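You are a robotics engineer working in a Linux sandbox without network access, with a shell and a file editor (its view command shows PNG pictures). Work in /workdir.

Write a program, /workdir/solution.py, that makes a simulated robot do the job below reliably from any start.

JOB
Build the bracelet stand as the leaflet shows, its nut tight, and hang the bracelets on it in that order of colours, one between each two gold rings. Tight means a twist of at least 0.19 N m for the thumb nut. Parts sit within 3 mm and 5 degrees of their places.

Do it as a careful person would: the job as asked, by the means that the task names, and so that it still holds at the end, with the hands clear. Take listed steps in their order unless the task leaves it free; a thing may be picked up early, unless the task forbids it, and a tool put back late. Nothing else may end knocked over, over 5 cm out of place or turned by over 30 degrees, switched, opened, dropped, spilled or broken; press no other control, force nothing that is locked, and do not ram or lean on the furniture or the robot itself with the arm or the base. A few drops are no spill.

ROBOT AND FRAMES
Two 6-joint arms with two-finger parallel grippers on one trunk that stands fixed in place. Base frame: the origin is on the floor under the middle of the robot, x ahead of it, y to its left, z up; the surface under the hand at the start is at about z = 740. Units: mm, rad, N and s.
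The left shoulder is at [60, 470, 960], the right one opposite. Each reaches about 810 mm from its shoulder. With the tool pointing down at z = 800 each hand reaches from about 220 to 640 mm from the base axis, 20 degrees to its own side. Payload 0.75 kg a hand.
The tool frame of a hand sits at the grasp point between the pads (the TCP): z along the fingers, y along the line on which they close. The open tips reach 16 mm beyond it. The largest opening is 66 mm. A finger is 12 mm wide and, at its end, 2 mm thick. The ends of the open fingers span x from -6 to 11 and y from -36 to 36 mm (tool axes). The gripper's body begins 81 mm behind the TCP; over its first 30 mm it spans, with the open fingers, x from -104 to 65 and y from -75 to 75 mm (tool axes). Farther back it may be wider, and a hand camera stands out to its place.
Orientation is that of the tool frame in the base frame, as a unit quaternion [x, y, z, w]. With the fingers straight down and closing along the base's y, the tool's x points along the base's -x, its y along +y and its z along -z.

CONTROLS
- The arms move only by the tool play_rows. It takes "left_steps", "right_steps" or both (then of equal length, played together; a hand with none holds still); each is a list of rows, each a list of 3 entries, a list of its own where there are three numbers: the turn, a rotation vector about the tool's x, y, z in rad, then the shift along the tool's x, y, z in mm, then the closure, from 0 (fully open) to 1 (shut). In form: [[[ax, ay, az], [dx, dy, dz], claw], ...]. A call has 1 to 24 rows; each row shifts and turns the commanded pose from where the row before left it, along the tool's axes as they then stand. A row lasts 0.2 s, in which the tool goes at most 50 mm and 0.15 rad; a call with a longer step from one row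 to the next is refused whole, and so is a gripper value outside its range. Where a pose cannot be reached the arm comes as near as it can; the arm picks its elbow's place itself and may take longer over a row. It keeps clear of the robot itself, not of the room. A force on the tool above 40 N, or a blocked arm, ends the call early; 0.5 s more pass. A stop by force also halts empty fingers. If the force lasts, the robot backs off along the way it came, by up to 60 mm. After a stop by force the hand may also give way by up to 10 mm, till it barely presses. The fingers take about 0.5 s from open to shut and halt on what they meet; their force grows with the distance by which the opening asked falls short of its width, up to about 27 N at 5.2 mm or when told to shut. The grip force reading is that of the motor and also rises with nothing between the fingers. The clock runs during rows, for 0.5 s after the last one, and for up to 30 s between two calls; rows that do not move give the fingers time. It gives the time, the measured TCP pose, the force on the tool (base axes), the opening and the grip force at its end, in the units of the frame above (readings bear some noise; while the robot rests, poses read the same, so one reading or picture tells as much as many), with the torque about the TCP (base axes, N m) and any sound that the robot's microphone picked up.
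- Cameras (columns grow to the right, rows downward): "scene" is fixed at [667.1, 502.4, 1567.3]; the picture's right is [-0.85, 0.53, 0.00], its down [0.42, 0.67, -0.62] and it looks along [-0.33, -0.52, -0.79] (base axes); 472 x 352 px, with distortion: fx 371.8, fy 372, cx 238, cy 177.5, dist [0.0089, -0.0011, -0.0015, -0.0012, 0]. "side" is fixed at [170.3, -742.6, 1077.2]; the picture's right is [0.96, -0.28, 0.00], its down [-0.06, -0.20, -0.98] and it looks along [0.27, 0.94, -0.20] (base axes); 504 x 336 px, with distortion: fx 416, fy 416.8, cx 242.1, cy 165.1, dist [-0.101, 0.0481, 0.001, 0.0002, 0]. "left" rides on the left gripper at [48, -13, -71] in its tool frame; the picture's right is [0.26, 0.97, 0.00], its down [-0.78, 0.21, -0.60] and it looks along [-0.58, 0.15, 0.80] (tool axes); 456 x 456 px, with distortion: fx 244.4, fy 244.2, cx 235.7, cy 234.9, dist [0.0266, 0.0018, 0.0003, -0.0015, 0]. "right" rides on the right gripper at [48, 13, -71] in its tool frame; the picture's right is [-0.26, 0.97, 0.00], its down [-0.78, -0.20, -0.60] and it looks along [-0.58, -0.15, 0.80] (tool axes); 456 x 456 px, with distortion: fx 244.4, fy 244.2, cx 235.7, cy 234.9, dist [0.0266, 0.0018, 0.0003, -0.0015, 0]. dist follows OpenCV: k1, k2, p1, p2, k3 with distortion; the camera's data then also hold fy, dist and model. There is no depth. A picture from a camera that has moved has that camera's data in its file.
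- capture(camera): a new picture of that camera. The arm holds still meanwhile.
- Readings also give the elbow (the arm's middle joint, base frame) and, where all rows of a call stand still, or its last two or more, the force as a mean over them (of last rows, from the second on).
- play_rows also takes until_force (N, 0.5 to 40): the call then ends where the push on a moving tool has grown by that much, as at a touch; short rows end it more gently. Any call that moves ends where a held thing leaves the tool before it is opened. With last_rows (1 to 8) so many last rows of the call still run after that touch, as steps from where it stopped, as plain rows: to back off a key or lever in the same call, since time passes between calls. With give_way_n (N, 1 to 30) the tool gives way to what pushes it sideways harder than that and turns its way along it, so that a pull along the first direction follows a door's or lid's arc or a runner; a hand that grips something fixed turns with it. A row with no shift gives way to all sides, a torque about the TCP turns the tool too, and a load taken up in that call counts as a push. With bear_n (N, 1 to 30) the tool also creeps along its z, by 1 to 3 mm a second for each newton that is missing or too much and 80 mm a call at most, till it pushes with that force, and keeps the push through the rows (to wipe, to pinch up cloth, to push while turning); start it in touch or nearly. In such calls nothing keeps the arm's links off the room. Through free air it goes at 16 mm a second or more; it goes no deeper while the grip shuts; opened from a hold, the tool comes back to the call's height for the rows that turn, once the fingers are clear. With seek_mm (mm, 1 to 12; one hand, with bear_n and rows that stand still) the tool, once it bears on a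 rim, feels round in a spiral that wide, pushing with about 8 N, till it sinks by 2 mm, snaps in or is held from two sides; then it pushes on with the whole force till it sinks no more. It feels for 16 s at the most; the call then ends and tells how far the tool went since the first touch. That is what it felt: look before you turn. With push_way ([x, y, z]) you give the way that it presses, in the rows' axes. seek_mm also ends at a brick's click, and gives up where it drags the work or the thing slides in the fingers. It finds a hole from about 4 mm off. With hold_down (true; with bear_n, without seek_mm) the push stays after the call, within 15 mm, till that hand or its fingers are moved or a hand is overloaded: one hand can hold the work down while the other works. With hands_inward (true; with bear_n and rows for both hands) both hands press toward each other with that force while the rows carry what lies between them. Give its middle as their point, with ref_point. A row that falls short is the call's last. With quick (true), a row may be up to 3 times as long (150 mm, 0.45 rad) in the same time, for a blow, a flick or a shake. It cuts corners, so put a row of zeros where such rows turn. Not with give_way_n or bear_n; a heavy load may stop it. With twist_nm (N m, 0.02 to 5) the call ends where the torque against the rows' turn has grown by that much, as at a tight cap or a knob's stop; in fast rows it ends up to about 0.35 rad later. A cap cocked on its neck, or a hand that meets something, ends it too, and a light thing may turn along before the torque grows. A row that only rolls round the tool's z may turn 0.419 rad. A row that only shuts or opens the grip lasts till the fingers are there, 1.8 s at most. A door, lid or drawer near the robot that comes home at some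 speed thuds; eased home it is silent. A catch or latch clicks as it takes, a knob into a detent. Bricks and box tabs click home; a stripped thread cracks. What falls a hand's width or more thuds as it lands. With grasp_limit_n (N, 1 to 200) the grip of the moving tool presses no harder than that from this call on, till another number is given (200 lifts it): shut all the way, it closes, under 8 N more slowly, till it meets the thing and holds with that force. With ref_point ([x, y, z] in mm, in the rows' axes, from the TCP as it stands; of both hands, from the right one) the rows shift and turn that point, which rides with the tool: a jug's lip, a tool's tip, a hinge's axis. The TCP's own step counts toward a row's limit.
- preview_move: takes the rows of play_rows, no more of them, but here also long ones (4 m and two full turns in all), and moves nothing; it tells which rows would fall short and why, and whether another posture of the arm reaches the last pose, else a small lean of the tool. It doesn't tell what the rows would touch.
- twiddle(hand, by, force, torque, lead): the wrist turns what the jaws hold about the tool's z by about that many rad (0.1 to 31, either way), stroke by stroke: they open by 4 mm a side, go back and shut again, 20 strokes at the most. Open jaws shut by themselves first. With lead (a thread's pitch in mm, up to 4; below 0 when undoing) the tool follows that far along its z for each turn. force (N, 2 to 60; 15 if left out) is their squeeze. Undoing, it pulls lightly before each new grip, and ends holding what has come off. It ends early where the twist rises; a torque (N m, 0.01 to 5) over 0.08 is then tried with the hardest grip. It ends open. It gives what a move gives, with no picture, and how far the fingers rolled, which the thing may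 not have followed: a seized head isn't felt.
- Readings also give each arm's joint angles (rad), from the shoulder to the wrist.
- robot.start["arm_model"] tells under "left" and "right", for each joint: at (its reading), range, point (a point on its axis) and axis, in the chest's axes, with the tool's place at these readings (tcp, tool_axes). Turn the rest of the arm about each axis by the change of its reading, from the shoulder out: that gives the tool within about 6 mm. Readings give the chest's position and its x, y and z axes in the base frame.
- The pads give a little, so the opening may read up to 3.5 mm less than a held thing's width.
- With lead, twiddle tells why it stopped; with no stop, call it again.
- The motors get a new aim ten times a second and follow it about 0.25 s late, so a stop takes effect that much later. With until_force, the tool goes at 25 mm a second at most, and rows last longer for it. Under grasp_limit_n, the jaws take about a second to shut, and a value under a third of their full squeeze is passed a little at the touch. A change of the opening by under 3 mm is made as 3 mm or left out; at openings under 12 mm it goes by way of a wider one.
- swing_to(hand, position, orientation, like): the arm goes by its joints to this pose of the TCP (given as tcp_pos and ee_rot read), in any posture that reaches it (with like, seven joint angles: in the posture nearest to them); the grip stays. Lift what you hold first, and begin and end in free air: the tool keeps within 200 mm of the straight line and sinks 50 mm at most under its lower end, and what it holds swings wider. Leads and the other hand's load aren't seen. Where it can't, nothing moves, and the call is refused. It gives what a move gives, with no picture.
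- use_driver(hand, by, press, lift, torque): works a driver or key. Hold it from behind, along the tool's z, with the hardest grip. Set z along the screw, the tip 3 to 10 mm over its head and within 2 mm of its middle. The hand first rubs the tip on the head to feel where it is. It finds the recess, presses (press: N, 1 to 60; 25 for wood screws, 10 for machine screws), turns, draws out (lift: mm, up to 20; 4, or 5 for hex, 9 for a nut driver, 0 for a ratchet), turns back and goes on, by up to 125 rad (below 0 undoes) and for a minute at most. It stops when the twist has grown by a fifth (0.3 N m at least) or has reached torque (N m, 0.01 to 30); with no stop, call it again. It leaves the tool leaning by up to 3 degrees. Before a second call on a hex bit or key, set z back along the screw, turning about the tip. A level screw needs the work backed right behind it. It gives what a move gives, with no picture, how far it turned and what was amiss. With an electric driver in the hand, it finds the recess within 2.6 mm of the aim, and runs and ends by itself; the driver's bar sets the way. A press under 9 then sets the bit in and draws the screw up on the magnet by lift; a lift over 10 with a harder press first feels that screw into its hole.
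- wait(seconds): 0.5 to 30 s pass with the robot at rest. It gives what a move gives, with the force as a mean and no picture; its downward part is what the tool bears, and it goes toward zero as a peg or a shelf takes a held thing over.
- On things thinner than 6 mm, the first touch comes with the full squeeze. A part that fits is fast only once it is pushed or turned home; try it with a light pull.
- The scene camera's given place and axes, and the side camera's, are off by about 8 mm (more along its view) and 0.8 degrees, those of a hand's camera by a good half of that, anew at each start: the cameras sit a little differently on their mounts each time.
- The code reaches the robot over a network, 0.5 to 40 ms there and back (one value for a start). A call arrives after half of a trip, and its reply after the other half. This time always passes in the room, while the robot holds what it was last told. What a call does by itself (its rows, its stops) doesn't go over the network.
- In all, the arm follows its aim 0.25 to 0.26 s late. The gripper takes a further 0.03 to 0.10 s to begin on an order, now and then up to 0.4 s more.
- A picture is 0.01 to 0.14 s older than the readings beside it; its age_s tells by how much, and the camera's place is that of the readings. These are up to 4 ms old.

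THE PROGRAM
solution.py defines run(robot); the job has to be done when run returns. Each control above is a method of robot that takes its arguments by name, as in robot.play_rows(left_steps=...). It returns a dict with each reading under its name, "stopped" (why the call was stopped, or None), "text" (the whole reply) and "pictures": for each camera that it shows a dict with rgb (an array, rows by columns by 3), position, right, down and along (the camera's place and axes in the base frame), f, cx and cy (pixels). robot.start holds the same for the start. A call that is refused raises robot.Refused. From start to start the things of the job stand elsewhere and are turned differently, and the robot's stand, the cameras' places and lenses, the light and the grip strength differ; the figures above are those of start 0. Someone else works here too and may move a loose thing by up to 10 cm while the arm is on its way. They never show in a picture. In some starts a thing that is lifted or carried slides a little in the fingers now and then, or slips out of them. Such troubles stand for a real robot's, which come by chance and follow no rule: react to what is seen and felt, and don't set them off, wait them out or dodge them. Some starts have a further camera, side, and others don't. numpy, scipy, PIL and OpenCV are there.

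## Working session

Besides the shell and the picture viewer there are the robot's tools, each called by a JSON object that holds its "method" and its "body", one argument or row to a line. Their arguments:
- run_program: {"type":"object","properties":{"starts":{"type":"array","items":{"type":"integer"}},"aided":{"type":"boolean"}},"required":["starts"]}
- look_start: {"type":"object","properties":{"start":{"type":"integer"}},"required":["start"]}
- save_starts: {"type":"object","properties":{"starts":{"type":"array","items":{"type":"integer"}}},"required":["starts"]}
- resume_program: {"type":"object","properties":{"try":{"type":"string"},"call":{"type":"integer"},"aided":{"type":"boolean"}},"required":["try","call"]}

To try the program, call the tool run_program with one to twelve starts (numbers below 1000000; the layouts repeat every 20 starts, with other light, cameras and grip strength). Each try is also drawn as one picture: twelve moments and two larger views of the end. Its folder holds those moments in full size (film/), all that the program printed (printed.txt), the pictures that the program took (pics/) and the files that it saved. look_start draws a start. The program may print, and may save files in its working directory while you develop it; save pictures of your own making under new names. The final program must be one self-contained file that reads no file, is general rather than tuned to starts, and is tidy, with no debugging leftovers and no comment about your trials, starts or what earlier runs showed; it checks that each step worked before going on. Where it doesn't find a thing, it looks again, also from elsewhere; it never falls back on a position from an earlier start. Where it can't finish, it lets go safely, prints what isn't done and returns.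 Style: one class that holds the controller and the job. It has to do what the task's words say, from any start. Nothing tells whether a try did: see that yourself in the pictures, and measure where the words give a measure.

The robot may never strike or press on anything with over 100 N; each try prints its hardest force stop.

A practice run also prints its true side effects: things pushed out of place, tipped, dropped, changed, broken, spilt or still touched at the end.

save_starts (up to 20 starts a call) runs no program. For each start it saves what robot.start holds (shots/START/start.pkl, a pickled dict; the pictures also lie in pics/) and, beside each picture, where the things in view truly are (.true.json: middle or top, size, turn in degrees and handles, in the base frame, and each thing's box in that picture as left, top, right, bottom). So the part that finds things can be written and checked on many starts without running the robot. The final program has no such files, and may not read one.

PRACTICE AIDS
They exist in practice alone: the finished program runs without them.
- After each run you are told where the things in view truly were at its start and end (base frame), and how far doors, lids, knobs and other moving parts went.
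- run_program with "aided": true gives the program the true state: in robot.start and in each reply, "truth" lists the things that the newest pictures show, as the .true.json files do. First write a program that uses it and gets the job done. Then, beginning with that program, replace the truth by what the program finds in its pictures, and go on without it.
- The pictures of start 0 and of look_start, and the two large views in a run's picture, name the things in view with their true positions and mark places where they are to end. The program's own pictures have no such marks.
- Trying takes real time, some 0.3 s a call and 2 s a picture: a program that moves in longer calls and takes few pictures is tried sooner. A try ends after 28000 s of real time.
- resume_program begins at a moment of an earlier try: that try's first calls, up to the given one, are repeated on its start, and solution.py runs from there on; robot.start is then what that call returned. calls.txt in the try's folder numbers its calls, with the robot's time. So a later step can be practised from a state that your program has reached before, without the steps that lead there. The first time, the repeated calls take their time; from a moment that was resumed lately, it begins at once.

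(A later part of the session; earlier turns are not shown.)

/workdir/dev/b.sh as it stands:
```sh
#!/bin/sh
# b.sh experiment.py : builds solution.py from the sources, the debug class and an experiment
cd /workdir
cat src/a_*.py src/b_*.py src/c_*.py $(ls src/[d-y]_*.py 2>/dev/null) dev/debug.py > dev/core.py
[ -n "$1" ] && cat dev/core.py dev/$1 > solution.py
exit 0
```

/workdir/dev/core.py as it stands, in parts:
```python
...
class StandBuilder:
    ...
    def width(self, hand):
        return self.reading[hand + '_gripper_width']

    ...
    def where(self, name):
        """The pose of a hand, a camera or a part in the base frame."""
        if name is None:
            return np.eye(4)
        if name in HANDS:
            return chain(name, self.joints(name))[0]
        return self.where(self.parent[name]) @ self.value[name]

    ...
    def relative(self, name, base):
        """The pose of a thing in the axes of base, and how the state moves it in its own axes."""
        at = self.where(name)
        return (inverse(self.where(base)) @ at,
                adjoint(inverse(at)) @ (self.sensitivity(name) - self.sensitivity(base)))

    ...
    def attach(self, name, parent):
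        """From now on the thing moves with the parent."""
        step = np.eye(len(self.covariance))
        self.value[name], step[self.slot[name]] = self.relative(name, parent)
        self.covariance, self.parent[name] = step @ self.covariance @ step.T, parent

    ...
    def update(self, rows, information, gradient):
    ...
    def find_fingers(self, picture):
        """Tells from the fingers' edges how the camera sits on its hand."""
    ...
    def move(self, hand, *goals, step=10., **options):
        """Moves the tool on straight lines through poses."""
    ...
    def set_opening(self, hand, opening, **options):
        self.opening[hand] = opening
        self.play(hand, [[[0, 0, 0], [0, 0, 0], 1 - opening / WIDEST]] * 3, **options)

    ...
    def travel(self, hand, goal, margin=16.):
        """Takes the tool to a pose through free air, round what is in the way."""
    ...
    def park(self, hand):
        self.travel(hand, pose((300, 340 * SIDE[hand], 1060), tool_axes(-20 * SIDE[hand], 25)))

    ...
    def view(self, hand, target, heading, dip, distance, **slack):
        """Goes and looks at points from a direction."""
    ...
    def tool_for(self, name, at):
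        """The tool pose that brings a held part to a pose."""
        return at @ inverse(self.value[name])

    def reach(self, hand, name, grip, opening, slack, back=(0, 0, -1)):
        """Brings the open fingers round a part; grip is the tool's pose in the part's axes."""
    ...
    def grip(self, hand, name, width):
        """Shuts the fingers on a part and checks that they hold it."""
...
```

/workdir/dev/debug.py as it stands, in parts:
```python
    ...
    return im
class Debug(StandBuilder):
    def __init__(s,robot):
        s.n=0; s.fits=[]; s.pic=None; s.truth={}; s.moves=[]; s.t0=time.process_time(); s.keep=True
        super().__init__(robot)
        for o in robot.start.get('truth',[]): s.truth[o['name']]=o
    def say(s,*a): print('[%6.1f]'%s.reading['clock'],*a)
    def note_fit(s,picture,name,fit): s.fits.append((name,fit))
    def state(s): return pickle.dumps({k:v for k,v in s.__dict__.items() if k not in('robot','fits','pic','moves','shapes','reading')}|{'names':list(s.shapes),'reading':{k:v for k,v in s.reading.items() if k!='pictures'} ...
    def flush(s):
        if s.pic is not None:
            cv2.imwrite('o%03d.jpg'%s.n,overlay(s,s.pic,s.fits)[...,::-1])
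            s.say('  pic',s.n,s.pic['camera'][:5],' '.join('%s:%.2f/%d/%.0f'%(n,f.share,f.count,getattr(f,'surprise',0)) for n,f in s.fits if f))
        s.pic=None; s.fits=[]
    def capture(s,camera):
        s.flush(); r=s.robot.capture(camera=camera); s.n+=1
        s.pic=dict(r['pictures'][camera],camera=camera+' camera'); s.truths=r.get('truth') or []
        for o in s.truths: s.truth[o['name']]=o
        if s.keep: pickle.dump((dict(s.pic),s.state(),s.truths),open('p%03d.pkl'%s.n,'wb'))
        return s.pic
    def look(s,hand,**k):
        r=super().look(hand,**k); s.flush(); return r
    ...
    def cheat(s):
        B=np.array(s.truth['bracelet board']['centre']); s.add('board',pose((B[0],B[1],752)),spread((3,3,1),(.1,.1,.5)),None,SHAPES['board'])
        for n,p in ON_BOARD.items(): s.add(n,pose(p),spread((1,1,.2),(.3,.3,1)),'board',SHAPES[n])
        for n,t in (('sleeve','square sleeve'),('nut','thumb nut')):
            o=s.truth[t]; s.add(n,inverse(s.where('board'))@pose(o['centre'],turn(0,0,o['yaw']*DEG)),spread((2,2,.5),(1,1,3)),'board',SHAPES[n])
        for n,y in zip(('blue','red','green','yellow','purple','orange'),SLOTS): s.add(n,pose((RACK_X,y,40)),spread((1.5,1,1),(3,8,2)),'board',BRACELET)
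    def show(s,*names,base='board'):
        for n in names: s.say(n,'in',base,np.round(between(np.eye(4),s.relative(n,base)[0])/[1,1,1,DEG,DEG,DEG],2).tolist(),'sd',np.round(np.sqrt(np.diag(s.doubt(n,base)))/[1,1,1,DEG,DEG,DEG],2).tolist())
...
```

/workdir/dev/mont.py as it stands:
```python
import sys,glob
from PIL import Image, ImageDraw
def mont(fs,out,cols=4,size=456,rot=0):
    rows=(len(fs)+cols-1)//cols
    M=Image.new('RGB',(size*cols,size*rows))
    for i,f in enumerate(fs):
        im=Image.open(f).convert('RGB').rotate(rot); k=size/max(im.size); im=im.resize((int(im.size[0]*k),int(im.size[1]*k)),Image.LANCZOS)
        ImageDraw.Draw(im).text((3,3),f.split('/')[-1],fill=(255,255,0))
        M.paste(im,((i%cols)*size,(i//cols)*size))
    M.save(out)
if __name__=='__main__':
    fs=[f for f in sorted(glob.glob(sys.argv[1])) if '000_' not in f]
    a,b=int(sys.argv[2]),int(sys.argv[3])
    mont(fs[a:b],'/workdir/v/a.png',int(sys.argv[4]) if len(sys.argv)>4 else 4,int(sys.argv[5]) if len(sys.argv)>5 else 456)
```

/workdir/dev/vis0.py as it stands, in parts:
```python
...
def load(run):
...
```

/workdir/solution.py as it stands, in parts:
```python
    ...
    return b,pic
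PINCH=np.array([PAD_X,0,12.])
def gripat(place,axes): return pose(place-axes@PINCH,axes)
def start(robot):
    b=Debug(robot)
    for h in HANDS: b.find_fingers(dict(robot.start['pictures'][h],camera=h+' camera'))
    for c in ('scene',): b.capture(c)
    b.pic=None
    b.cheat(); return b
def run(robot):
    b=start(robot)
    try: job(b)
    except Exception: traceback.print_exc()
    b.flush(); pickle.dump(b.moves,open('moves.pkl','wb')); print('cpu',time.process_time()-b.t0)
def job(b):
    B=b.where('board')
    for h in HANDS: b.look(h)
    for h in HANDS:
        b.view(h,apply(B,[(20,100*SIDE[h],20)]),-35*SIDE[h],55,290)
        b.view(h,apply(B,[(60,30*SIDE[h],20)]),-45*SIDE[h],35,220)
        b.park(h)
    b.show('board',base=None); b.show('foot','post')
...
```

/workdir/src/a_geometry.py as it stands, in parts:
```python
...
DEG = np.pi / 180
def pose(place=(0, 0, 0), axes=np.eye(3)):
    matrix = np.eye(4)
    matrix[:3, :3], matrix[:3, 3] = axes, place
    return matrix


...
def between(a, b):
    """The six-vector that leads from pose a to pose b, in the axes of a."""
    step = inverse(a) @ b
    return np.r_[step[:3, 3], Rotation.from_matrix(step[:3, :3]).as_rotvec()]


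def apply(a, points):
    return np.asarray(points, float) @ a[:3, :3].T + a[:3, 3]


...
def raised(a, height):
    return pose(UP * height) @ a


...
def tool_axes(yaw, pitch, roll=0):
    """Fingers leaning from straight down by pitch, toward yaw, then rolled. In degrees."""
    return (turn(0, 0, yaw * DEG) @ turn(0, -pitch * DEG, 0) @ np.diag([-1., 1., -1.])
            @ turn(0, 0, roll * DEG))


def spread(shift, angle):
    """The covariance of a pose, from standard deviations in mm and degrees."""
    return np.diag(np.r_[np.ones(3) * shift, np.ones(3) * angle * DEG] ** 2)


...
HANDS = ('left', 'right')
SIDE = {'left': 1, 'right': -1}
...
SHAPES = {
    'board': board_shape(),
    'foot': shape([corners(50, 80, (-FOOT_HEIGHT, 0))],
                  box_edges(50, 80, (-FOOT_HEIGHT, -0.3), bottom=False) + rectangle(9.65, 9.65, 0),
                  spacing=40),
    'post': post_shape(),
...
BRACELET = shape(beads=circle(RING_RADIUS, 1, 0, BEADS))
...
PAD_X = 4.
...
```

```bash
cd /workdir; cat runs/013_start3/printed.txt | cut -c1-220 | head -70; cd dev; python3 mont.py '../runs/013_start3/o*.jpg' 5 17 4 456
```

```text
[   0.0]   pic 2 left  board:0.74/183/0 foot:0.84/40/0
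[   0.0]   pic 3 right board:0.66/126/0 foot:0.14/2/0
[   4.8]   move l 16 [382. 206. 961.] e [ 3. -1.  3. -3. -1.  3.] [ 0.1  1.  -0.6] F [4.4, -4.1, 0.1]
[   4.8]   pic 4 left  board:0.80/160/0 foot:0.76/43/0
[   9.3]   move l 14 [ 299.  339. 1058.] e [ 1. -1.  8. -9. -8.  2.] [-0.8 -1.2 -2. ] F [3.4, -1.8, 2.5]
[  11.9]   move r 8 [ 385. -131.  960.] e [-1.  3.  2.  1.  2. -0.] [-0.5 -0.6 -2.1] F [0.2, 0.2, 1.4]
[  11.9]   pic 5 right board:0.64/146/0 foot:0.60/41/0
[  17.6]   move r 20 [ 301. -342. 1057.] e [ -9.   3.   6.   2.  -5. -10.] [ 1.1 -1.6 -2.7] F [2.7, 1.6, 1.2]
[  17.6] board in None [433.9, 37.71, 751.89, -0.02, 0.02, -0.11] sd [2.2, 2.09, 0.96, 0.1, 0.1, 0.3]
[  17.6] foot in board [60.32, -0.17, 26.2, 0.04, -0.01, -0.09] sd [0.17, 0.16, 0.17, 0.2, 0.19, 0.14]
[  17.6] post in board [103.0, -210.0, 2.0, 0.0, 0.0, 0.0] sd [1.0, 1.0, 0.2, 0.3, 0.3, 1.0]
[  25.8]   move r 26 [ 495. -208.  853.] e [10. -4. -5. -2.  8. 18.] [-1.   4.6  2. ] F [-4.7, -0.8, 2.7]
[  25.8]   pic 6 right board:0.81/61/0 foot:0.73/27/0 post:0.74/122/-6
[  28.5]   move r 8 [ 519. -192.  840.] e [-0. -4. -7. -8.  3.  9.] [2.1 1.3 3.7] F [-4.3, -2.8, 2.6]
[  28.5]   pic 7 right board:0.86/52/0 foot:0.74/20/0 post:0.78/152/-6
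[  31.5]   move r 10 [ 532. -176.  824.] e [ 2.  2.  1.  0. -6.  0.] [-0.7  1.1 -0.3] F [-3.9, -2.2, 2.5]
[  31.5]   pic 8 right board:0.90/65/0 foot:0.72/17/0 post:0.78/149/-3
[  31.5] post in right [59.16, -0.26, 40.79, 45.81, -110.8, -27.81] sd [1.68, 1.9, 1.22, 0.32, 0.3, 0.36]
[  31.5] post in board [102.2, -210.54, 1.96, -0.08, -0.19, -0.15] sd [0.36, 0.3, 0.16, 0.12, 0.15, 0.29]
[  33.0] width 24.5
[  33.0]   pic 9 right board:0.87/63/0 foot:0.72/17/0 post:0.75/134/-3
[  33.0] post in right [58.99, 0.58, 40.95, 45.34, -111.26, -28.76] sd [1.74, 1.95, 1.31, 0.4, 0.41, 0.5]
[  33.0] post in board [102.12, -210.19, 2.18, -0.73, -0.99, -0.18] sd [0.59, 0.53, 0.51, 0.28, 0.32, 0.45]
[  36.7]   move r 13 [ 534. -176.  871.] e [  3.   1.  -4.   8.   1. -11.] [0.9 1.5 1.2] F [5.6, 2.9, -5.1]
[  36.7]   pic 10 right board:0.89/33/0 foot:0.30/5/0 post:0.71/138/-19
[  36.7] post in right [59.33, 1.04, 41.02, 45.23, -111.15, -28.73] sd [1.67, 1.89, 1.21, 0.36, 0.36, 0.4]
[  40.9]   move r 15 [492.  30. 872.] e [-1.  1.  3.  6. -3. -1.] [ 0.1 -1.2 -1.9] F [-4.7, -5.8, 1.5]
[  40.9]   pic 11 right board:0.81/21/0 foot:0.70/13/0 post:0.78/150/-21
[  40.9] post in right [59.91, 1.74, 41.34, 45.1, -111.09, -28.62] sd [1.63, 1.8, 0.99, 0.33, 0.33, 0.34]
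[  47.9]   move l 26 [469.  86. 862.] e [-2. -3. -7.  6. 13. -2.] [ 0.  -1.8  2. ] F [-3.6, 2.7, 2.6]
[  47.9]   pic 12 left  board:0.80/59/0 foot:0.68/59/0 post:0.70/117/-2
[  47.9] post in foot [1.49, -1.01, 24.77, -0.04, 0.14, -0.24] sd [0.21, 0.19, 0.2, 0.09, 0.12, 0.26]
[  50.4]   move r 7 [493.  28. 858.] e [-1.  1. -3. -3.  3. -4.] [0.4 0.3 0.1] F [-0.6, -1.4, 2.5]
[  50.4] post in foot [0.5, 0.1, 8.05, -0.2, -0.16, 0.2] sd [0.63, 0.53, 0.84, 0.14, 0.18, 0.28]
[  50.4]   pic 13 left  board:0.81/60/0 foot:0.71/58/0 post:0.73/128/-6
[  50.4] post in foot [1.0, 0.07, 8.37, -0.07, -0.14, 0.07] sd [0.28, 0.23, 0.2, 0.11, 0.13, 0.25]
[  50.4]   pic 14 right board:0.74/19/0 foot:0.79/26/0 post:0.83/157/-6
[  50.4] post in foot [1.38, -0.16, 8.52, -0.09, -0.18, 0.02] sd [0.17, 0.16, 0.16, 0.07, 0.1, 0.22]
[  52.3]   move r 3 [494.  27. 853.] e [-1.  0. -3.  3.  1. -6.] [ 1.2 -0.2  0.8] F [0.0, 0.5, 2.1]
[  52.3] post in foot [1.34, -0.18, 3.74, -0.05, -0.18, -0.01] sd [0.4, 0.35, 0.52, 0.1, 0.13, 0.22]
[  52.3]   pic 15 left  board:0.81/60/0 foot:0.70/54/0 post:0.72/126/-7
[  52.3] post in foot [1.52, -0.44, 3.83, -0.03, -0.17, -0.05] sd [0.22, 0.19, 0.17, 0.08, 0.1, 0.21]
[  52.3]   pic 16 right board:0.74/20/0 foot:0.78/28/0 post:0.81/154/-8
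[  52.3] post in foot [1.33, -0.31, 3.7, -0.01, -0.11, -0.04] sd [0.15, 0.14, 0.13, 0.06, 0.09, 0.19]
[  53.9]   move r 2 [492.  28. 853.] e [ 1.  0. -2.  8.  1. -8.] [-0.1  0.8  0.6] F [0.1, -1.1, 0.8]
[  53.9] post in foot [-0.11, 0.82, 3.61, 0.01, -0.05, 0.02] sd [0.34, 0.3, 0.43, 0.08, 0.11, 0.2]
[  53.9]   pic 17 left  board:0.82/60/0 foot:0.72/56/0 post:0.76/135/-8
[  53.9] post in foot [0.19, 0.6, 3.7, 0.04, -0.04, -0.03] sd [0.2, 0.17, 0.16, 0.07, 0.09, 0.18]
[  53.9]   pic 18 right board:0.72/20/0 foot:0.86/30/0 post:0.82/154/-9
[  53.9] post in foot [0.06, 0.7, 3.66, 0.07, 0.02, -0.04] sd [0.14, 0.13, 0.12, 0.05, 0.08, 0.17]
[  59.5]   TEXT the right tool went since the first touch: [-3.0, -3.8, -12.5]
[  59.5]   TEXT stopped in row 3 (right hand): it sank and bears again, or is held from two sides; the commanded pose is now the measured one
Traceback (most recent call last):
  File "solution.py", line 1019, in run
    try: job(b)
         ~~~^^^
  File "solution.py", line 1045, in job
    b.play('right',[[[0,0,0],[0,0,0],1]]*3,bear_n=6,seek_mm=3,push_way=way.round(3).tolist()); b.show('post',base='foot')
    ~~~~~~^^^^^^^^^^^^^^^^^^^^^^^^^^^^^^^^^^^^^^^^^^^^^^^^^^^^^^^^^^^^^^^^^^^^^^^^^^^^^^^^^^^
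  File "solution.py", line 989, in play
    try: super().play(hand,rows,**o)
         ~~~~~~~~~~~~^^^^^^^^^^^^^^^
  File "solution.py", line 746, in play
    raise Mishap(self.reading['stopped'])
<run_path>.Mishap: stopped in row 3 (right hand): it sank and bears again, or is held from two sides; the commanded pose is now the measured one
cpu 4.991360605
```

View /workdir/v/a.png

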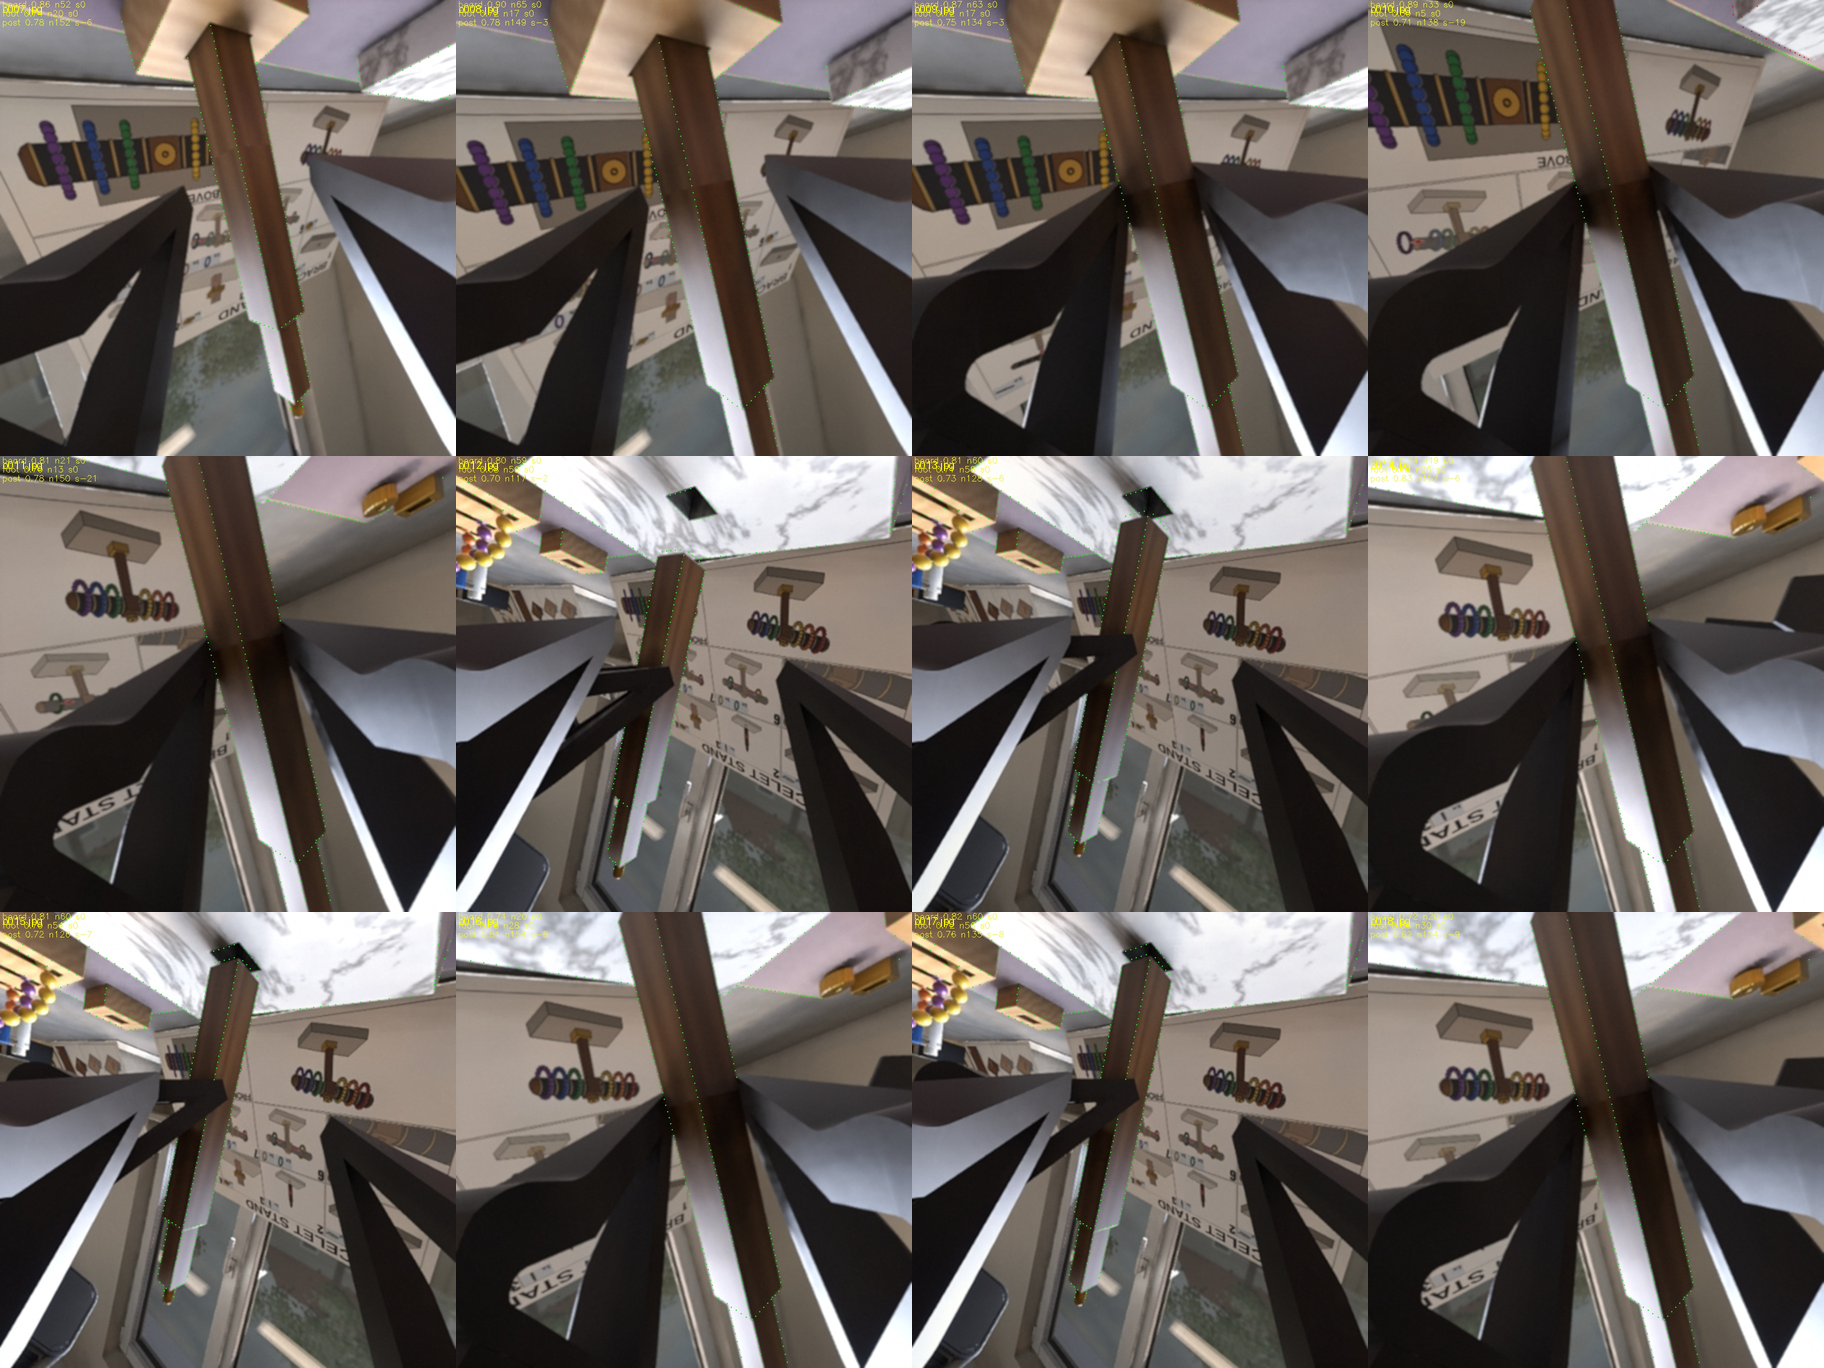

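```bash
cd /workdir; python3 - <<'EOF'
s=open('dev/debug.py').read()
s=s.replace("class Debug(StandBuilder):\n    def __init__(s,robot):\n","""class Counted:
    def __init__(s,robot): s.r=robot; s.start=robot.start; s.calls=0; s.Refused=robot.Refused
    def __getattr__(s,n):
        def f(**k):
            s.calls+=1; return getattr(s.r,n)(**k)
        return f
def resume(robot,path):
    d=pickle.load(open(path,'rb')); st=d.pop('start'); d=pickle.loads(d['state']); b=object.__new__(Debug); b.__dict__.update(d)
    b.shapes={n:SHAPES.get(n,BRACELET) for n in d['names']}; b.fits=[]; b.pic=None; b.moves=[]; b.t0=time.process_time()
    b.robot=Counted(robot); b.robot.start=st; b.robot.calls=d['calls']
    print('resumed at',d['calls'],b.reading['clock'],robot.start.get('clock')); return b
class Debug(StandBuilder):
    def mark(s,name):
        s.flush(); s.calls=s.robot.calls; s.say('MARK',name,'call',s.calls); pickle.dump({'state':s.state(),'start':s.robot.start},open(name+'.mark','wb'))
    def __init__(s,robot):
        if hasattr(robot,'Refused'): robot=Counted(robot)
""")
s+='''
PINCH=np.array([PAD_X,0,12.])
def gripat(place,axes): return pose(place-axes@PINCH,axes)
def begin(robot):
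    b=Debug(robot)
    for h in HANDS: b.find_fingers(dict(robot.start['pictures'][h],camera=h+' camera'))
    b.capture('scene'); b.pic=None
    b.cheat(); return b
def trial(b,job):
    try: job(b)
    except Exception: traceback.print_exc()
    b.flush(); pickle.dump(b.moves,open('moves.pkl','wb')); print('cpu',time.process_time()-b.t0)
def survey(b):
    B=b.where('board')
    for h in HANDS: b.look(h)
    for h in HANDS:
        b.view(h,apply(B,[(20,100*SIDE[h],20)]),-35*SIDE[h],55,290)
        b.view(h,apply(B,[(60,30*SIDE[h],20)]),-45*SIDE[h],35,220)
        b.park(h)
'''
open('dev/debug.py','w').write(s)
EOF
cat > dev/x_post.py <<'EOF'
def run(robot): trial(begin(robot),job)
def job(b):
    survey(b)
    G=gripat((0,0,62),tool_axes(45,62))
    b.reach('right','post',G,45,spread(1,1))
    b.grip('right','post',25); b.say('width',b.width('right'))
    b.look('right',post=spread(1,2))
    b.move('right',raised(b.where('right'),45),step=5)
    b.look('right',post=spread(1,2))
    hover=lambda z,o=(0,0):b.tool_for('post',b.where('foot')@pose((*o,z)))
    b.travel('right',hover(25))
    b.look('right',post=spread(1,2))
    b.view('left',apply(b.where('foot'),[(0,0,0),(0,0,80)]),-45,30,140,post=spread(.3,.5))
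    b.move('right',hover(4),step=4)
    b.mark('hover')
    P=lambda:between(np.eye(4),b.relative('post','foot')[0])/[1,1,1,DEG,DEG,DEG]
    for k in range(24):
        for h in HANDS: b.look(h,post=spread(.3,.5))
        o=b.random.normal(size=2)*.5*(k>7)
        b.move('right',hover(-5,o),step=2,free=False); p=P()
        for h in HANDS: b.look(h,post=spread(.3,.5))
        b.say('PECK',o.round(2).tolist(),p.round(2).tolist(),P().round(2).tolist(),b.reading['right_force'])
        b.move('right',hover(4),step=3,free=False)
    for k in range(8):
        b.move('right',hover(-5),step=2,free=False)
        if P()[2]<-2: break
        b.move('right',hover(4),step=3)
    for z in (-12,-18,-24,-30,-36):
        b.move('right',hover(z),step=2,free=False); p=P()
        for h in HANDS: b.look(h,post=spread(.3,.5))
        b.say('PUSH',z,p.round(2).tolist(),P().round(2).tolist(),b.reading['right_force'])
    b.move('right',hover(P()[2]),step=2,free=False)
    b.set_opening('right',45)
    b.attach('post','foot')
    for h in HANDS: b.look(h,post=spread(2,2)); b.show('post',base='foot')
EOF
dev/b.sh x_post.py; head -5 runs/013_start3/calls.txt | cut -c1-200
```

```text
1 0.2 s capture
2 0.3 s capture
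3 0.4 s capture
4 4.8 s play_rows
5 4.8 s capture
```

{"method": "run_program", "body": {
  "starts": [3],
  "aided": true
}}

```text
start 3: the program ran to its end; ended at 190 s after 191 calls; force stops 0; side effects: none; picture: runs/014_start3/film.png
truly, at the start (base frame, mm): square post middle [538.0, -175.0, 846.0], turned -90.0 degrees; square sleeve middle [521.0, 312.0, 760.0], turned 178.0 degrees; velvet bar middle [330.0, 35.0, 780.0], turned -90.0 degrees; bead bracelet middle [427.0, 230.0, 792.0], turned -172.0 degrees; bead bracelet middle [427.0, -210.0, 792.0], turned -172.0 degrees; bead bracelet middle [427.0, -110.0, 792.0], turned -172.0 degrees; bead bracelet middle [427.0, 280.0, 792.0], turned -172.0 degrees; bead bracelet middle [427.0, 180.0, 792.0], turned -172.0 degrees; bead bracelet middle [427.0, -160.0, 792.0], turned -172.0 degrees; thumb nut middle [535.0, 260.0, 760.0], turned 90.0 degrees; bracelet board middle [435.0, 35.0, 761.0], turned -90.0 degrees; marble foot middle [495.0, 35.0, 765.0], turned -90.0 degrees; bracelet stand leaflet middle [712.0, -48.0, 873.0], turned -84.0 degrees
truly, at the end (base frame, mm): square post middle [495.0, 36.0, 851.0], turned -90.0 degrees; square sleeve middle [521.0, 312.0, 760.0], turned 178.0 degrees; velvet bar middle [330.0, 35.0, 780.0], turned -90.0 degrees; bead bracelet middle [427.0, 231.0, 792.0], turned -90.0 degrees; bead bracelet middle [427.0, -209.0, 792.0], turned -90.0 degrees; bead bracelet middle [427.0, -109.0, 792.0], turned -90.0 degrees; bead bracelet middle [427.0, 281.0, 792.0], turned -90.0 degrees; bead bracelet middle [427.0, 181.0, 792.0], turned -90.0 degrees; bead bracelet middle [427.0, -159.0, 792.0], turned -90.0 degrees; thumb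 nut middle [535.0, 260.0, 760.0], turned 90.0 degrees; marble foot middle [496.0, 36.0, 765.0], turned -90.0 degrees; bracelet board middle [435.0, 35.0, 761.0], turned -90.0 degrees; bracelet stand leaflet middle [712.0, -48.0, 873.0], turned -84.0 degrees
108 right board:0.81/12/0 foot:0.90/25/0 post:0.66/126/-0
[ 167.1] PECK [0.27, -0.54] [0.27, 0.09, -4.36, -0.28, -0.02, 0.19] [-0.22, -0.14, -4.8, -0.6, 0.24, 0.25] [-4.7, -4.4, 2.7]
[ 169.3]   move r 5 [491.  30. 849.] e [ -2.  -3.  -3. -13.   6.   8.] [0.3 1.1 1.9] F [4.9, 5.8, -6.6]
[ 172.0]   move r 9 [491.  30. 840.] e [ -2.  -3.  -4. -11.   7.   7.] [0.6 1.1 1.9] F [-1.8, -2.2, 1.3]
[ 174.3]   move r 7 [492.  29. 834.] e [ -4.  -3.  -4. -13.   6.  12.] [1.4 0.5 2.2] F [-2.8, -3.5, 2.7]
[ 174.3]   pic 109 left  foot:0.67/41/0 post:0.64/106/304
[ 174.3]   pic 110 right foot:0.80/26/0 post:0.58/112/-2
[ 174.3] PUSH -12 [1.22, 0.76, -9.77, 0.19, 0.1, 0.29] [-0.14, -0.07, -9.57, -0.89, 1.39, 0.4] [-2.8, -3.5, 2.7]
[ 176.9]   move r 7 [491.  28. 826.] e [-2. -3.  1. -3.  7.  6.] [ 0.6 -0.3  0.7] F [-4.3, -4.1, 3.2]
[ 176.9]   pic 111 left  foot:0.57/30/0 post:0.76/125/10
[ 176.9]   pic 112 right foot:0.71/32/0 post:0.63/115/-9
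[ 176.9] PUSH -18 [0.25, -0.31, -17.36, -0.0, 0.32, 0.04] [0.08, -0.53, -17.77, -0.18, 0.54, -0.04] [-4.3, -4.1, 3.2]
[ 179.3]   move r 6 [492.  29. 824.] e [ -2. -10.  -1.  -2.  10.   3.] [1.4 0.8 4.9] F [-4.9, -5.8, 5.1]
[ 179.3]   pic 113 left  foot:0.52/23/0 post:0.63/101/325
[ 179.3]   pic 114 right foot:0.64/35/0 post:0.58/105/-5
[ 179.3] PUSH -24 [1.29, 0.98, -19.04, 0.18, 0.07, 0.03] [0.19, 0.22, -19.24, -0.81, 1.15, 0.13] [-4.9, -5.8, 5.1]
[ 182.4]   move r 9 [491.  30. 824.] e [ -0. -17.  -2.  -4.   3.   0.] [ 1.5  2.4 11.1] F [-9.1, -9.3, 9.8]
[ 182.4]   pic 115 left  foot:0.61/25/0 post:0.24/38/0
[ 182.4]   pic 116 right foot:0.56/31/0 post:0.52/93/12
[ 182.4] PUSH -30 [2.24, 3.2, -18.56, 0.64, -0.67, 0.18] [2.01, 3.11, -19.16, 0.49, -0.67, 0.24] [-9.1, -9.3, 9.8]
[ 186.0]   move r 12 [492.  31. 822.] e [ -0. -15.  -7.  -4. -11.  -1.] [ 2.8  3.4 15.2] F [-8.3, -9.6, 11.1]
[ 186.0]   pic 117 left  foot:0.39/15/0 post:0.22/38/0
[ 186.0]   pic 118 right foot:0.58/33/0 post:0.43/77/5
[ 186.0] PUSH -36 [4.32, 5.08, -20.15, 1.35, -1.44, 0.12] [4.34, 5.15, -20.07, 1.28, -1.48, 0.17] [-8.3, -9.6, 11.1]
[ 188.6]   move r 7 [490.  30. 824.] e [-0.  1. -7. -8.  5.  5.] [0.4 2.  1. ] F [4.8, 5.9, -7.1]
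[ 189.9]   pic 119 left  foot:0.29/10/0 post:0.81/133/28
[ 189.9] post in foot [-0.78, 2.12, -18.55, 0.91, 0.25, -0.11] sd [0.64, 0.98, 0.23, 0.33, 0.22, 0.49]
[ 189.9]   pic 120 right foot:0.83/37/0 post:0.83/160/2
[ 189.9] post in foot [-0.29, 1.21, -18.88, 0.28, -0.11, -0.09] sd [0.19, 0.27, 0.15, 0.08, 0.07, 0.33]
cpu 21.221204042
```

```bash
cd /workdir; grep -E "PECK|PUSH|TEXT|MARK|in foot" runs/014_start3/printed.txt | cut -c1-220
```

```text
[  50.6] MARK hover call 27
[  53.7] PECK [0.0, 0.0] [1.14, 1.24, -0.9, 0.23, -0.3, -0.02] [0.44, 0.43, -0.55, -0.54, 0.49, 0.02] [-1.0, -1.0, 4.8]
[  58.6] PECK [0.0, -0.0] [0.39, 1.3, -1.61, 0.2, -0.02, 0.07] [-0.35, 0.8, -1.43, -0.28, 0.51, 0.14] [-0.4, -1.3, 5.1]
[  63.5] PECK [-0.0, 0.0] [2.42, -0.36, -0.36, 0.27, -0.34, -0.26] [1.17, -0.27, 0.2, -0.36, 0.45, -0.18] [-1.7, -2.1, 4.8]
[  68.0] PECK [0.0, -0.0] [1.34, 1.02, -0.09, 0.16, -0.49, 0.13] [0.9, -0.06, 0.19, -0.7, 0.52, 0.09] [-1.6, -1.4, 4.6]
[  72.7] PECK [-0.0, 0.0] [3.01, -0.23, 0.43, 0.17, -0.43, -0.18] [2.45, 0.07, 0.23, 0.17, -0.36, -0.15] [-4.7, -5.4, 5.7]
[  77.4] PECK [-0.0, -0.0] [0.92, 1.45, -3.17, 0.14, -0.05, 0.09] [-0.29, -0.23, -3.79, -1.1, 1.32, 0.14] [0.6, 0.3, 2.0]
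[  82.5] PECK [0.0, -0.0] [-0.61, -1.29, -7.16, -0.35, 0.36, 0.2] [-0.64, -0.8, -6.7, -0.18, 0.21, 0.23] [-1.3, -0.5, 2.5]
[  87.6] PECK [-0.0, 0.0] [1.52, 0.53, -1.28, 0.31, -0.12, 0.04] [0.59, 0.41, -0.31, -0.68, 0.87, 0.11] [-4.9, -5.8, 4.4]
[  92.3] PECK [-0.25, -0.59] [-0.29, -0.52, -4.21, 0.1, 0.13, 0.17] [-0.35, -0.48, -4.24, 0.14, 0.18, 0.15] [0.1, -0.3, 3.0]
[  97.0] PECK [0.3, -0.23] [0.69, 0.46, -3.18, 0.13, 0.31, -0.14] [-0.05, -0.11, -4.67, -0.1, 0.51, -0.11] [-4.1, -4.3, 3.0]
[ 102.1] PECK [-0.58, -0.36] [0.1, -0.4, -4.03, -0.11, 0.14, 0.03] [-0.02, -0.37, -3.89, -0.12, 0.18, 0.03] [0.5, 1.1, 1.7]
[ 107.0] PECK [-0.97, -0.34] [-0.04, 0.7, -0.4, 0.33, -0.12, 0.2] [-0.57, 0.42, -0.56, -0.1, 0.23, 0.27] [-3.4, -3.4, 5.3]
[ 111.5] PECK [-0.14, -0.44] [0.16, 0.47, -3.53, -0.13, -0.17, 0.34] [-0.5, -0.04, -3.92, -0.65, 0.41, 0.39] [-2.7, -3.7, 3.2]
[ 116.6] PECK [-0.31, 0.94] [1.12, 0.71, -4.42, -0.22, -0.14, 0.12] [0.02, 0.19, -3.94, -1.18, 0.88, 0.19] [-4.2, -3.1, 2.3]
[ 121.7] PECK [-0.08, 0.02] [0.72, 0.71, -3.65, 0.23, 0.11, -0.05] [0.13, 0.14, -4.15, -0.15, 0.57, -0.08] [-3.0, -3.6, 2.9]
[ 127.0] PECK [-0.95, -0.74] [0.07, -0.73, -2.16, -0.06, -0.1, 0.18] [-0.0, -0.73, -2.11, -0.08, 0.11, 0.1] [1.4, 1.7, 1.5]
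[ 131.7] PECK [0.09, 0.3] [-0.32, -0.12, -5.77, -0.06, 0.49, 0.24] [-0.58, -0.15, -6.27, -0.12, 0.57, 0.31] [-3.2, -4.7, 2.4]
[ 136.6] PECK [0.47, -0.39] [-0.13, -0.49, -5.18, -0.13, 0.22, -0.05] [-0.38, -0.54, -5.12, -0.33, 0.58, -0.07] [-0.7, -1.5, 3.4]
[ 141.8] PECK [0.93, -0.22] [-0.44, -0.03, -6.29, -0.2, 0.1, 0.25] [0.12, -0.48, -6.03, -0.34, 0.31, 0.08] [-3.3, -3.5, 2.7]
[ 146.9] PECK [0.89, 0.77] [1.5, 1.75, -2.29, -0.1, -0.24, 0.27] [1.83, 1.37, -2.38, -0.55, -0.04, 0.38] [-3.3, -3.4, 2.6]
[ 151.8] PECK [-0.74, 0.33] [-0.77, -0.3, -4.33, -0.38, 0.2, -0.15] [-0.35, -0.64, -4.17, -0.35, 0.15, -0.31] [-1.3, -1.1, 2.5]
[ 156.7] PECK [0.82, 1.01] [3.11, 2.93, 0.58, 0.41, -0.41, 0.11] [3.54, 2.69, 0.86, 0.05, -0.42, 0.3] [-3.1, -4.1, 4.8]
[ 162.0] PECK [0.74, -0.75] [-0.65, -0.92, -5.43, -0.4, 0.28, 0.19] [-0.11, -0.8, -5.24, -0.04, -0.07, 0.05] [-1.8, -2.5, 1.8]
[ 167.1] PECK [0.27, -0.54] [0.27, 0.09, -4.36, -0.28, -0.02, 0.19] [-0.22, -0.14, -4.8, -0.6, 0.24, 0.25] [-4.7, -4.4, 2.7]
[ 174.3] PUSH -12 [1.22, 0.76, -9.77, 0.19, 0.1, 0.29] [-0.14, -0.07, -9.57, -0.89, 1.39, 0.4] [-2.8, -3.5, 2.7]
[ 176.9] PUSH -18 [0.25, -0.31, -17.36, -0.0, 0.32, 0.04] [0.08, -0.53, -17.77, -0.18, 0.54, -0.04] [-4.3, -4.1, 3.2]
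[ 179.3] PUSH -24 [1.29, 0.98, -19.04, 0.18, 0.07, 0.03] [0.19, 0.22, -19.24, -0.81, 1.15, 0.13] [-4.9, -5.8, 5.1]
[ 182.4] PUSH -30 [2.24, 3.2, -18.56, 0.64, -0.67, 0.18] [2.01, 3.11, -19.16, 0.49, -0.67, 0.24] [-9.1, -9.3, 9.8]
[ 186.0] PUSH -36 [4.32, 5.08, -20.15, 1.35, -1.44, 0.12] [4.34, 5.15, -20.07, 1.28, -1.48, 0.17] [-8.3, -9.6, 11.1]
[ 189.9] post in foot [-0.78, 2.12, -18.55, 0.91, 0.25, -0.11] sd [0.64, 0.98, 0.23, 0.33, 0.22, 0.49]
[ 189.9] post in foot [-0.29, 1.21, -18.88, 0.28, -0.11, -0.09] sd [0.19, 0.27, 0.15, 0.08, 0.07, 0.33]
```

View /workdir/runs/014_start3/film.png

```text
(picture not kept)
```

```bash
cd /workdir; grep -E "move r" runs/014_start3/printed.txt | cut -c1-160 | sed -n 6,60p; cd dev; python3 mont.py '../runs/014_start3/o*.jpg' 107 119 4 456
```

```text
[  36.4]   move r 13 [ 533. -178.  870.] e [ 1. -1. -4. -4.  8.  3.] [0.7 0.3 0.4] F [5.1, 1.1, -4.7]
[  40.5]   move r 15 [492.  31. 873.] e [  0.   3.  -1.  10.  -6. -17.] [ 0.8 -0.3 -0.9] F [-5.6, -4.5, 2.4]
[  50.6]   move r 9 [493.  29. 855.] e [-1. -2. -4. -6.  7. -5.] [0.6 0.7 2.1] F [-1.0, 0.1, 1.5]
[  53.7]   move r 9 [493.  29. 848.] e [ 0. -5. -3.  7.  1. -8.] [0.8 1.  4.1] F [-1.0, -1.0, 4.8]
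[  55.8]   move r 4 [492.  29. 853.] e [ -0.   2.  -5. -13.   7.  11.] [-0.   1.1  0.1] F [5.3, 5.6, -4.8]
[  58.6]   move r 8 [492.  29. 847.] e [-0. -5. -3. -2.  5.  3.] [0.4 1.1 3.5] F [-0.4, -1.3, 5.1]
[  60.6]   move r 4 [492.  28. 854.] e [-1. -1. -2. 12.  3. -9.] [ 0.8 -0.2  1.1] F [5.6, 5.1, -5.2]
[  63.5]   move r 8 [493.  28. 848.] e [-2. -7.  0.  9. -1. -9.] [ 2.  -0.7  4.6] F [-1.7, -2.1, 4.8]
[  65.3]   move r 3 [492.  28. 851.] e [-2.  2. -5.  6.  8. -7.] [ 0.9 -0.3 -1.1] F [5.2, 5.7, -5.0]
[  68.0]   move r 7 [491.  30. 848.] e [-0. -7. -1. -1.  0. -5.] [0.8 0.8 4.9] F [-1.6, -1.4, 4.6]
[  69.9]   move r 3 [492.  28. 852.] e [-2. -0. -1. -0. -2. -1.] [ 1.3 -0.5  0.9] F [4.4, 5.4, -4.7]
[  72.7]   move r 8 [492.  28. 847.] e [ -3.  -8.  -2.   7.   2. -10.] [ 2.5 -0.5  5.4] F [-4.7, -5.4, 5.7]
[  74.5]   move r 3 [491.  29. 850.] e [-2.  1. -6.  6. 11. -5.] [ 1.1 -0.2 -0.5] F [5.2, 4.7, -5.7]
[  77.4]   move r 8 [490.  30. 844.] e [-1. -1. -6. -3.  5.  3.] [0.9 1.2 2. ] F [0.6, 0.3, 2.0]
[  79.7]   move r 5 [490.  29. 851.] e [-3. -1. -5. -8. 10.  5.] [1.  0.3 0.7] F [3.6, 5.8, -5.3]
[  82.5]   move r 8 [489.  28. 839.] e [ -3.   0.   1. -10.   8.   8.] [-0.2 -1.  -1.9] F [-1.3, -0.5, 2.5]
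[  85.0]   move r 6 [490.  29. 851.] e [ -2.  -1.  -2. -11.   8.  13.] [0.1 0.2 0.2] F [4.4, 4.9, -4.4]
[  87.6]   move r 7 [491.  29. 845.] e [-3. -5. -1. -9.  2.  9.] [1.4 0.  3.7] F [-4.9, -5.8, 4.4]
[  89.7]   move r 4 [490.  29. 850.] e [ -2.  -0.  -3. -13.   8.  13.] [0.5 0.3 0.1] F [5.0, 5.3, -4.8]
[  92.3]   move r 7 [489.  29. 842.] e [ -2.  -2.   1. -12.   3.  11.] [ 0.1 -0.1  0.9] F [0.1, -0.3, 3.0]
[  94.5]   move r 5 [489.  29. 847.] e [ -2.   4.  -1. -17.   6.  18.] [-0.3 -0.1 -2.9] F [2.9, 2.9, -5.9]
[  97.0]   move r 6 [490.  30. 843.] e [-0. -3. -4.  5.  9.  1.] [0.7 0.5 1.9] F [-4.1, -4.3, 3.0]
[  99.2]   move r 5 [489.  29. 849.] e [-1. -0. -2. -1.  7.  3.] [ 0.2  0.1 -0.3] F [4.5, 5.8, -4.8]
[ 102.1]   move r 8 [489.  29. 842.] e [-2. -2. -3. -1.  9. -0.] [0.8 0.1 1. ] F [0.5, 1.1, 1.7]
[ 104.3]   move r 5 [489.  30. 849.] e [-1.  1. -4. -6.  8.  9.] [ 0.1  0.5 -0.6] F [3.9, 5.2, -5.7]
[ 107.0]   move r 7 [489.  30. 845.] e [ -2.  -7.  -1. -13.   3.  11.] [0.9 0.6 4.6] F [-3.4, -3.4, 5.3]
[ 108.8]   move r 3 [490.  29. 849.] e [-1.  1.  2.  2. -3.  1.] [ 0.4 -1.  -0.8] F [4.8, 5.0, -5.0]
[ 111.5]   move r 7 [489.  30. 842.] e [ -1.  -2.  -3. -10.   5.   2.] [0.2 1.  1.6] F [-2.7, -3.7, 3.2]
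[ 113.7]   move r 5 [491.  29. 850.] e [-2.  2. -5.  5.  1. -5.] [ 1.7 -0.2  0.5] F [4.2, 4.4, -4.9]
[ 116.6]   move r 8 [490.  30. 841.] e [-2.  0. -4. -4.  5. -2.] [ 1.3 -0.1  0.6] F [-4.2, -3.1, 2.3]
[ 118.8]   move r 5 [490.  29. 849.] e [-2. -1. -2. -2.  9.  5.] [ 0.7 -0.1  0.2] F [4.9, 5.8, -6.0]
[ 121.7]   move r 8 [490.  30. 841.] e [-1. -1. -3. -2.  3.  5.] [0.9 0.3 1.4] F [-3.0, -3.6, 2.9]
[ 123.9]   move r 5 [490.  30. 850.] e [-1. -1. -7.  2.  7.  3.] [1.3 0.8 1.8] F [5.0, 5.3, -4.6]
[ 127.0]   move r 9 [489.  29. 842.] e [-3. -6. -0. -7.  6.  2.] [ 0.9 -0.1  2.9] F [1.4, 1.7, 1.5]
[ 129.0]   move r 4 [489.  28. 848.] e [-2. -3.  5. -6.  5.  9.] [-0.4 -1.2 -0.8] F [4.8, 5.3, -5.1]
[ 131.7]   move r 7 [490.  29. 839.] e [ -3.  -1.  -0. -15.   9.  16.] [ 0.2 -0.4 -0.6] F [-3.2, -4.7, 2.4]
[ 134.1]   move r 6 [491.  29. 847.] e [ -3.   3.  -6. -13.  14.  13.] [ 0.7  0.3 -1.8] F [3.6, 4.6, -5.2]
[ 136.6]   move r 6 [490.  29. 840.] e [ 1. -2.  0.  4.  6. -2.] [-0.3  0.  -0.1] F [-0.7, -1.5, 3.4]
[ 138.8]   move r 5 [492.  30. 852.] e [-2. -2. -7.  1.  6.  2.] [1.9 0.8 2.9] F [4.9, 5.1, -5.9]
[ 141.8]   move r 9 [490.  29. 838.] e [ 1.  1.  2. -5.  2.  3.] [-1.2  0.4 -1.3] F [-3.3, -3.5, 2.7]
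[ 144.3]   move r 6 [490.  29. 848.] e [-2. -0. -2. -3. 12.  5.] [ 0.2 -0.1 -1.2] F [4.0, 3.6, -4.1]
[ 146.9]   move r 7 [491.  31. 842.] e [-1. -4. -3. -6.  5. -1.] [0.4 1.  2.7] F [-3.3, -3.4, 2.6]
[ 149.0]   move r 4 [492.  28. 849.] e [-2. -0. -3.  3.  3. -1.] [ 1.6 -0.7  0.5] F [5.0, 5.0, -5.6]
[ 151.8]   move r 8 [489.  29. 840.] e [ 1. -5.  0. 10. 11. -9.] [ 0.1 -0.2  0.7] F [-1.3, -1.1, 2.5]
[ 154.1]   move r 5 [491.  30. 849.] e [ 1. -1. -4.  6.  8. -5.] [0.4 0.6 0.4] F [3.1, 5.4, -4.4]
[ 156.7]   move r 7 [493.  32. 844.] e [-2. -5. -6. -5.  1.  3.] [1.8 1.3 5.4] F [-3.1, -4.1, 4.8]
[ 158.8]   move r 4 [491.  30. 850.] e [ -3.  -0.  -4. -13.  -1.   7.] [1.4 0.5 2.1] F [5.2, 4.9, -6.0]
[ 162.0]   move r 10 [489.  28. 837.] e [ 1. -4.  3. -1. 10. -0.] [-1.1  0.1 -0.6] F [-1.8, -2.5, 1.8]
[ 164.4]   move r 6 [490.  29. 847.] e [-1.  1. -3. -3.  4.  2.] [ 0.5  0.3 -0.3] F [3.1, 3.4, -5.7]
[ 167.1]   move r 7 [490.  29. 839.] e [ 0. -2. -3. -2.  8. -3.] [0.  0.9 0.7] F [-4.7, -4.4, 2.7]
[ 169.3]   move r 5 [491.  30. 849.] e [ -2.  -3.  -3. -13.   6.   8.] [0.3 1.1 1.9] F [4.9, 5.8, -6.6]
[ 172.0]   move r 9 [491.  30. 840.] e [ -2.  -3.  -4. -11.   7.   7.] [0.6 1.1 1.9] F [-1.8, -2.2, 1.3]
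[ 174.3]   move r 7 [492.  29. 834.] e [ -4.  -3.  -4. -13.   6.  12.] [1.4 0.5 2.2] F [-2.8, -3.5, 2.7]
[ 176.9]   move r 7 [491.  28. 826.] e [-2. -3.  1. -3.  7.  6.] [ 0.6 -0.3  0.7] F [-4.3, -4.1, 3.2]
[ 179.3]   move r 6 [492.  29. 824.] e [ -2. -10.  -1.  -2.  10.   3.] [1.4 0.8 4.9] F [-4.9, -5.8, 5.1]
```

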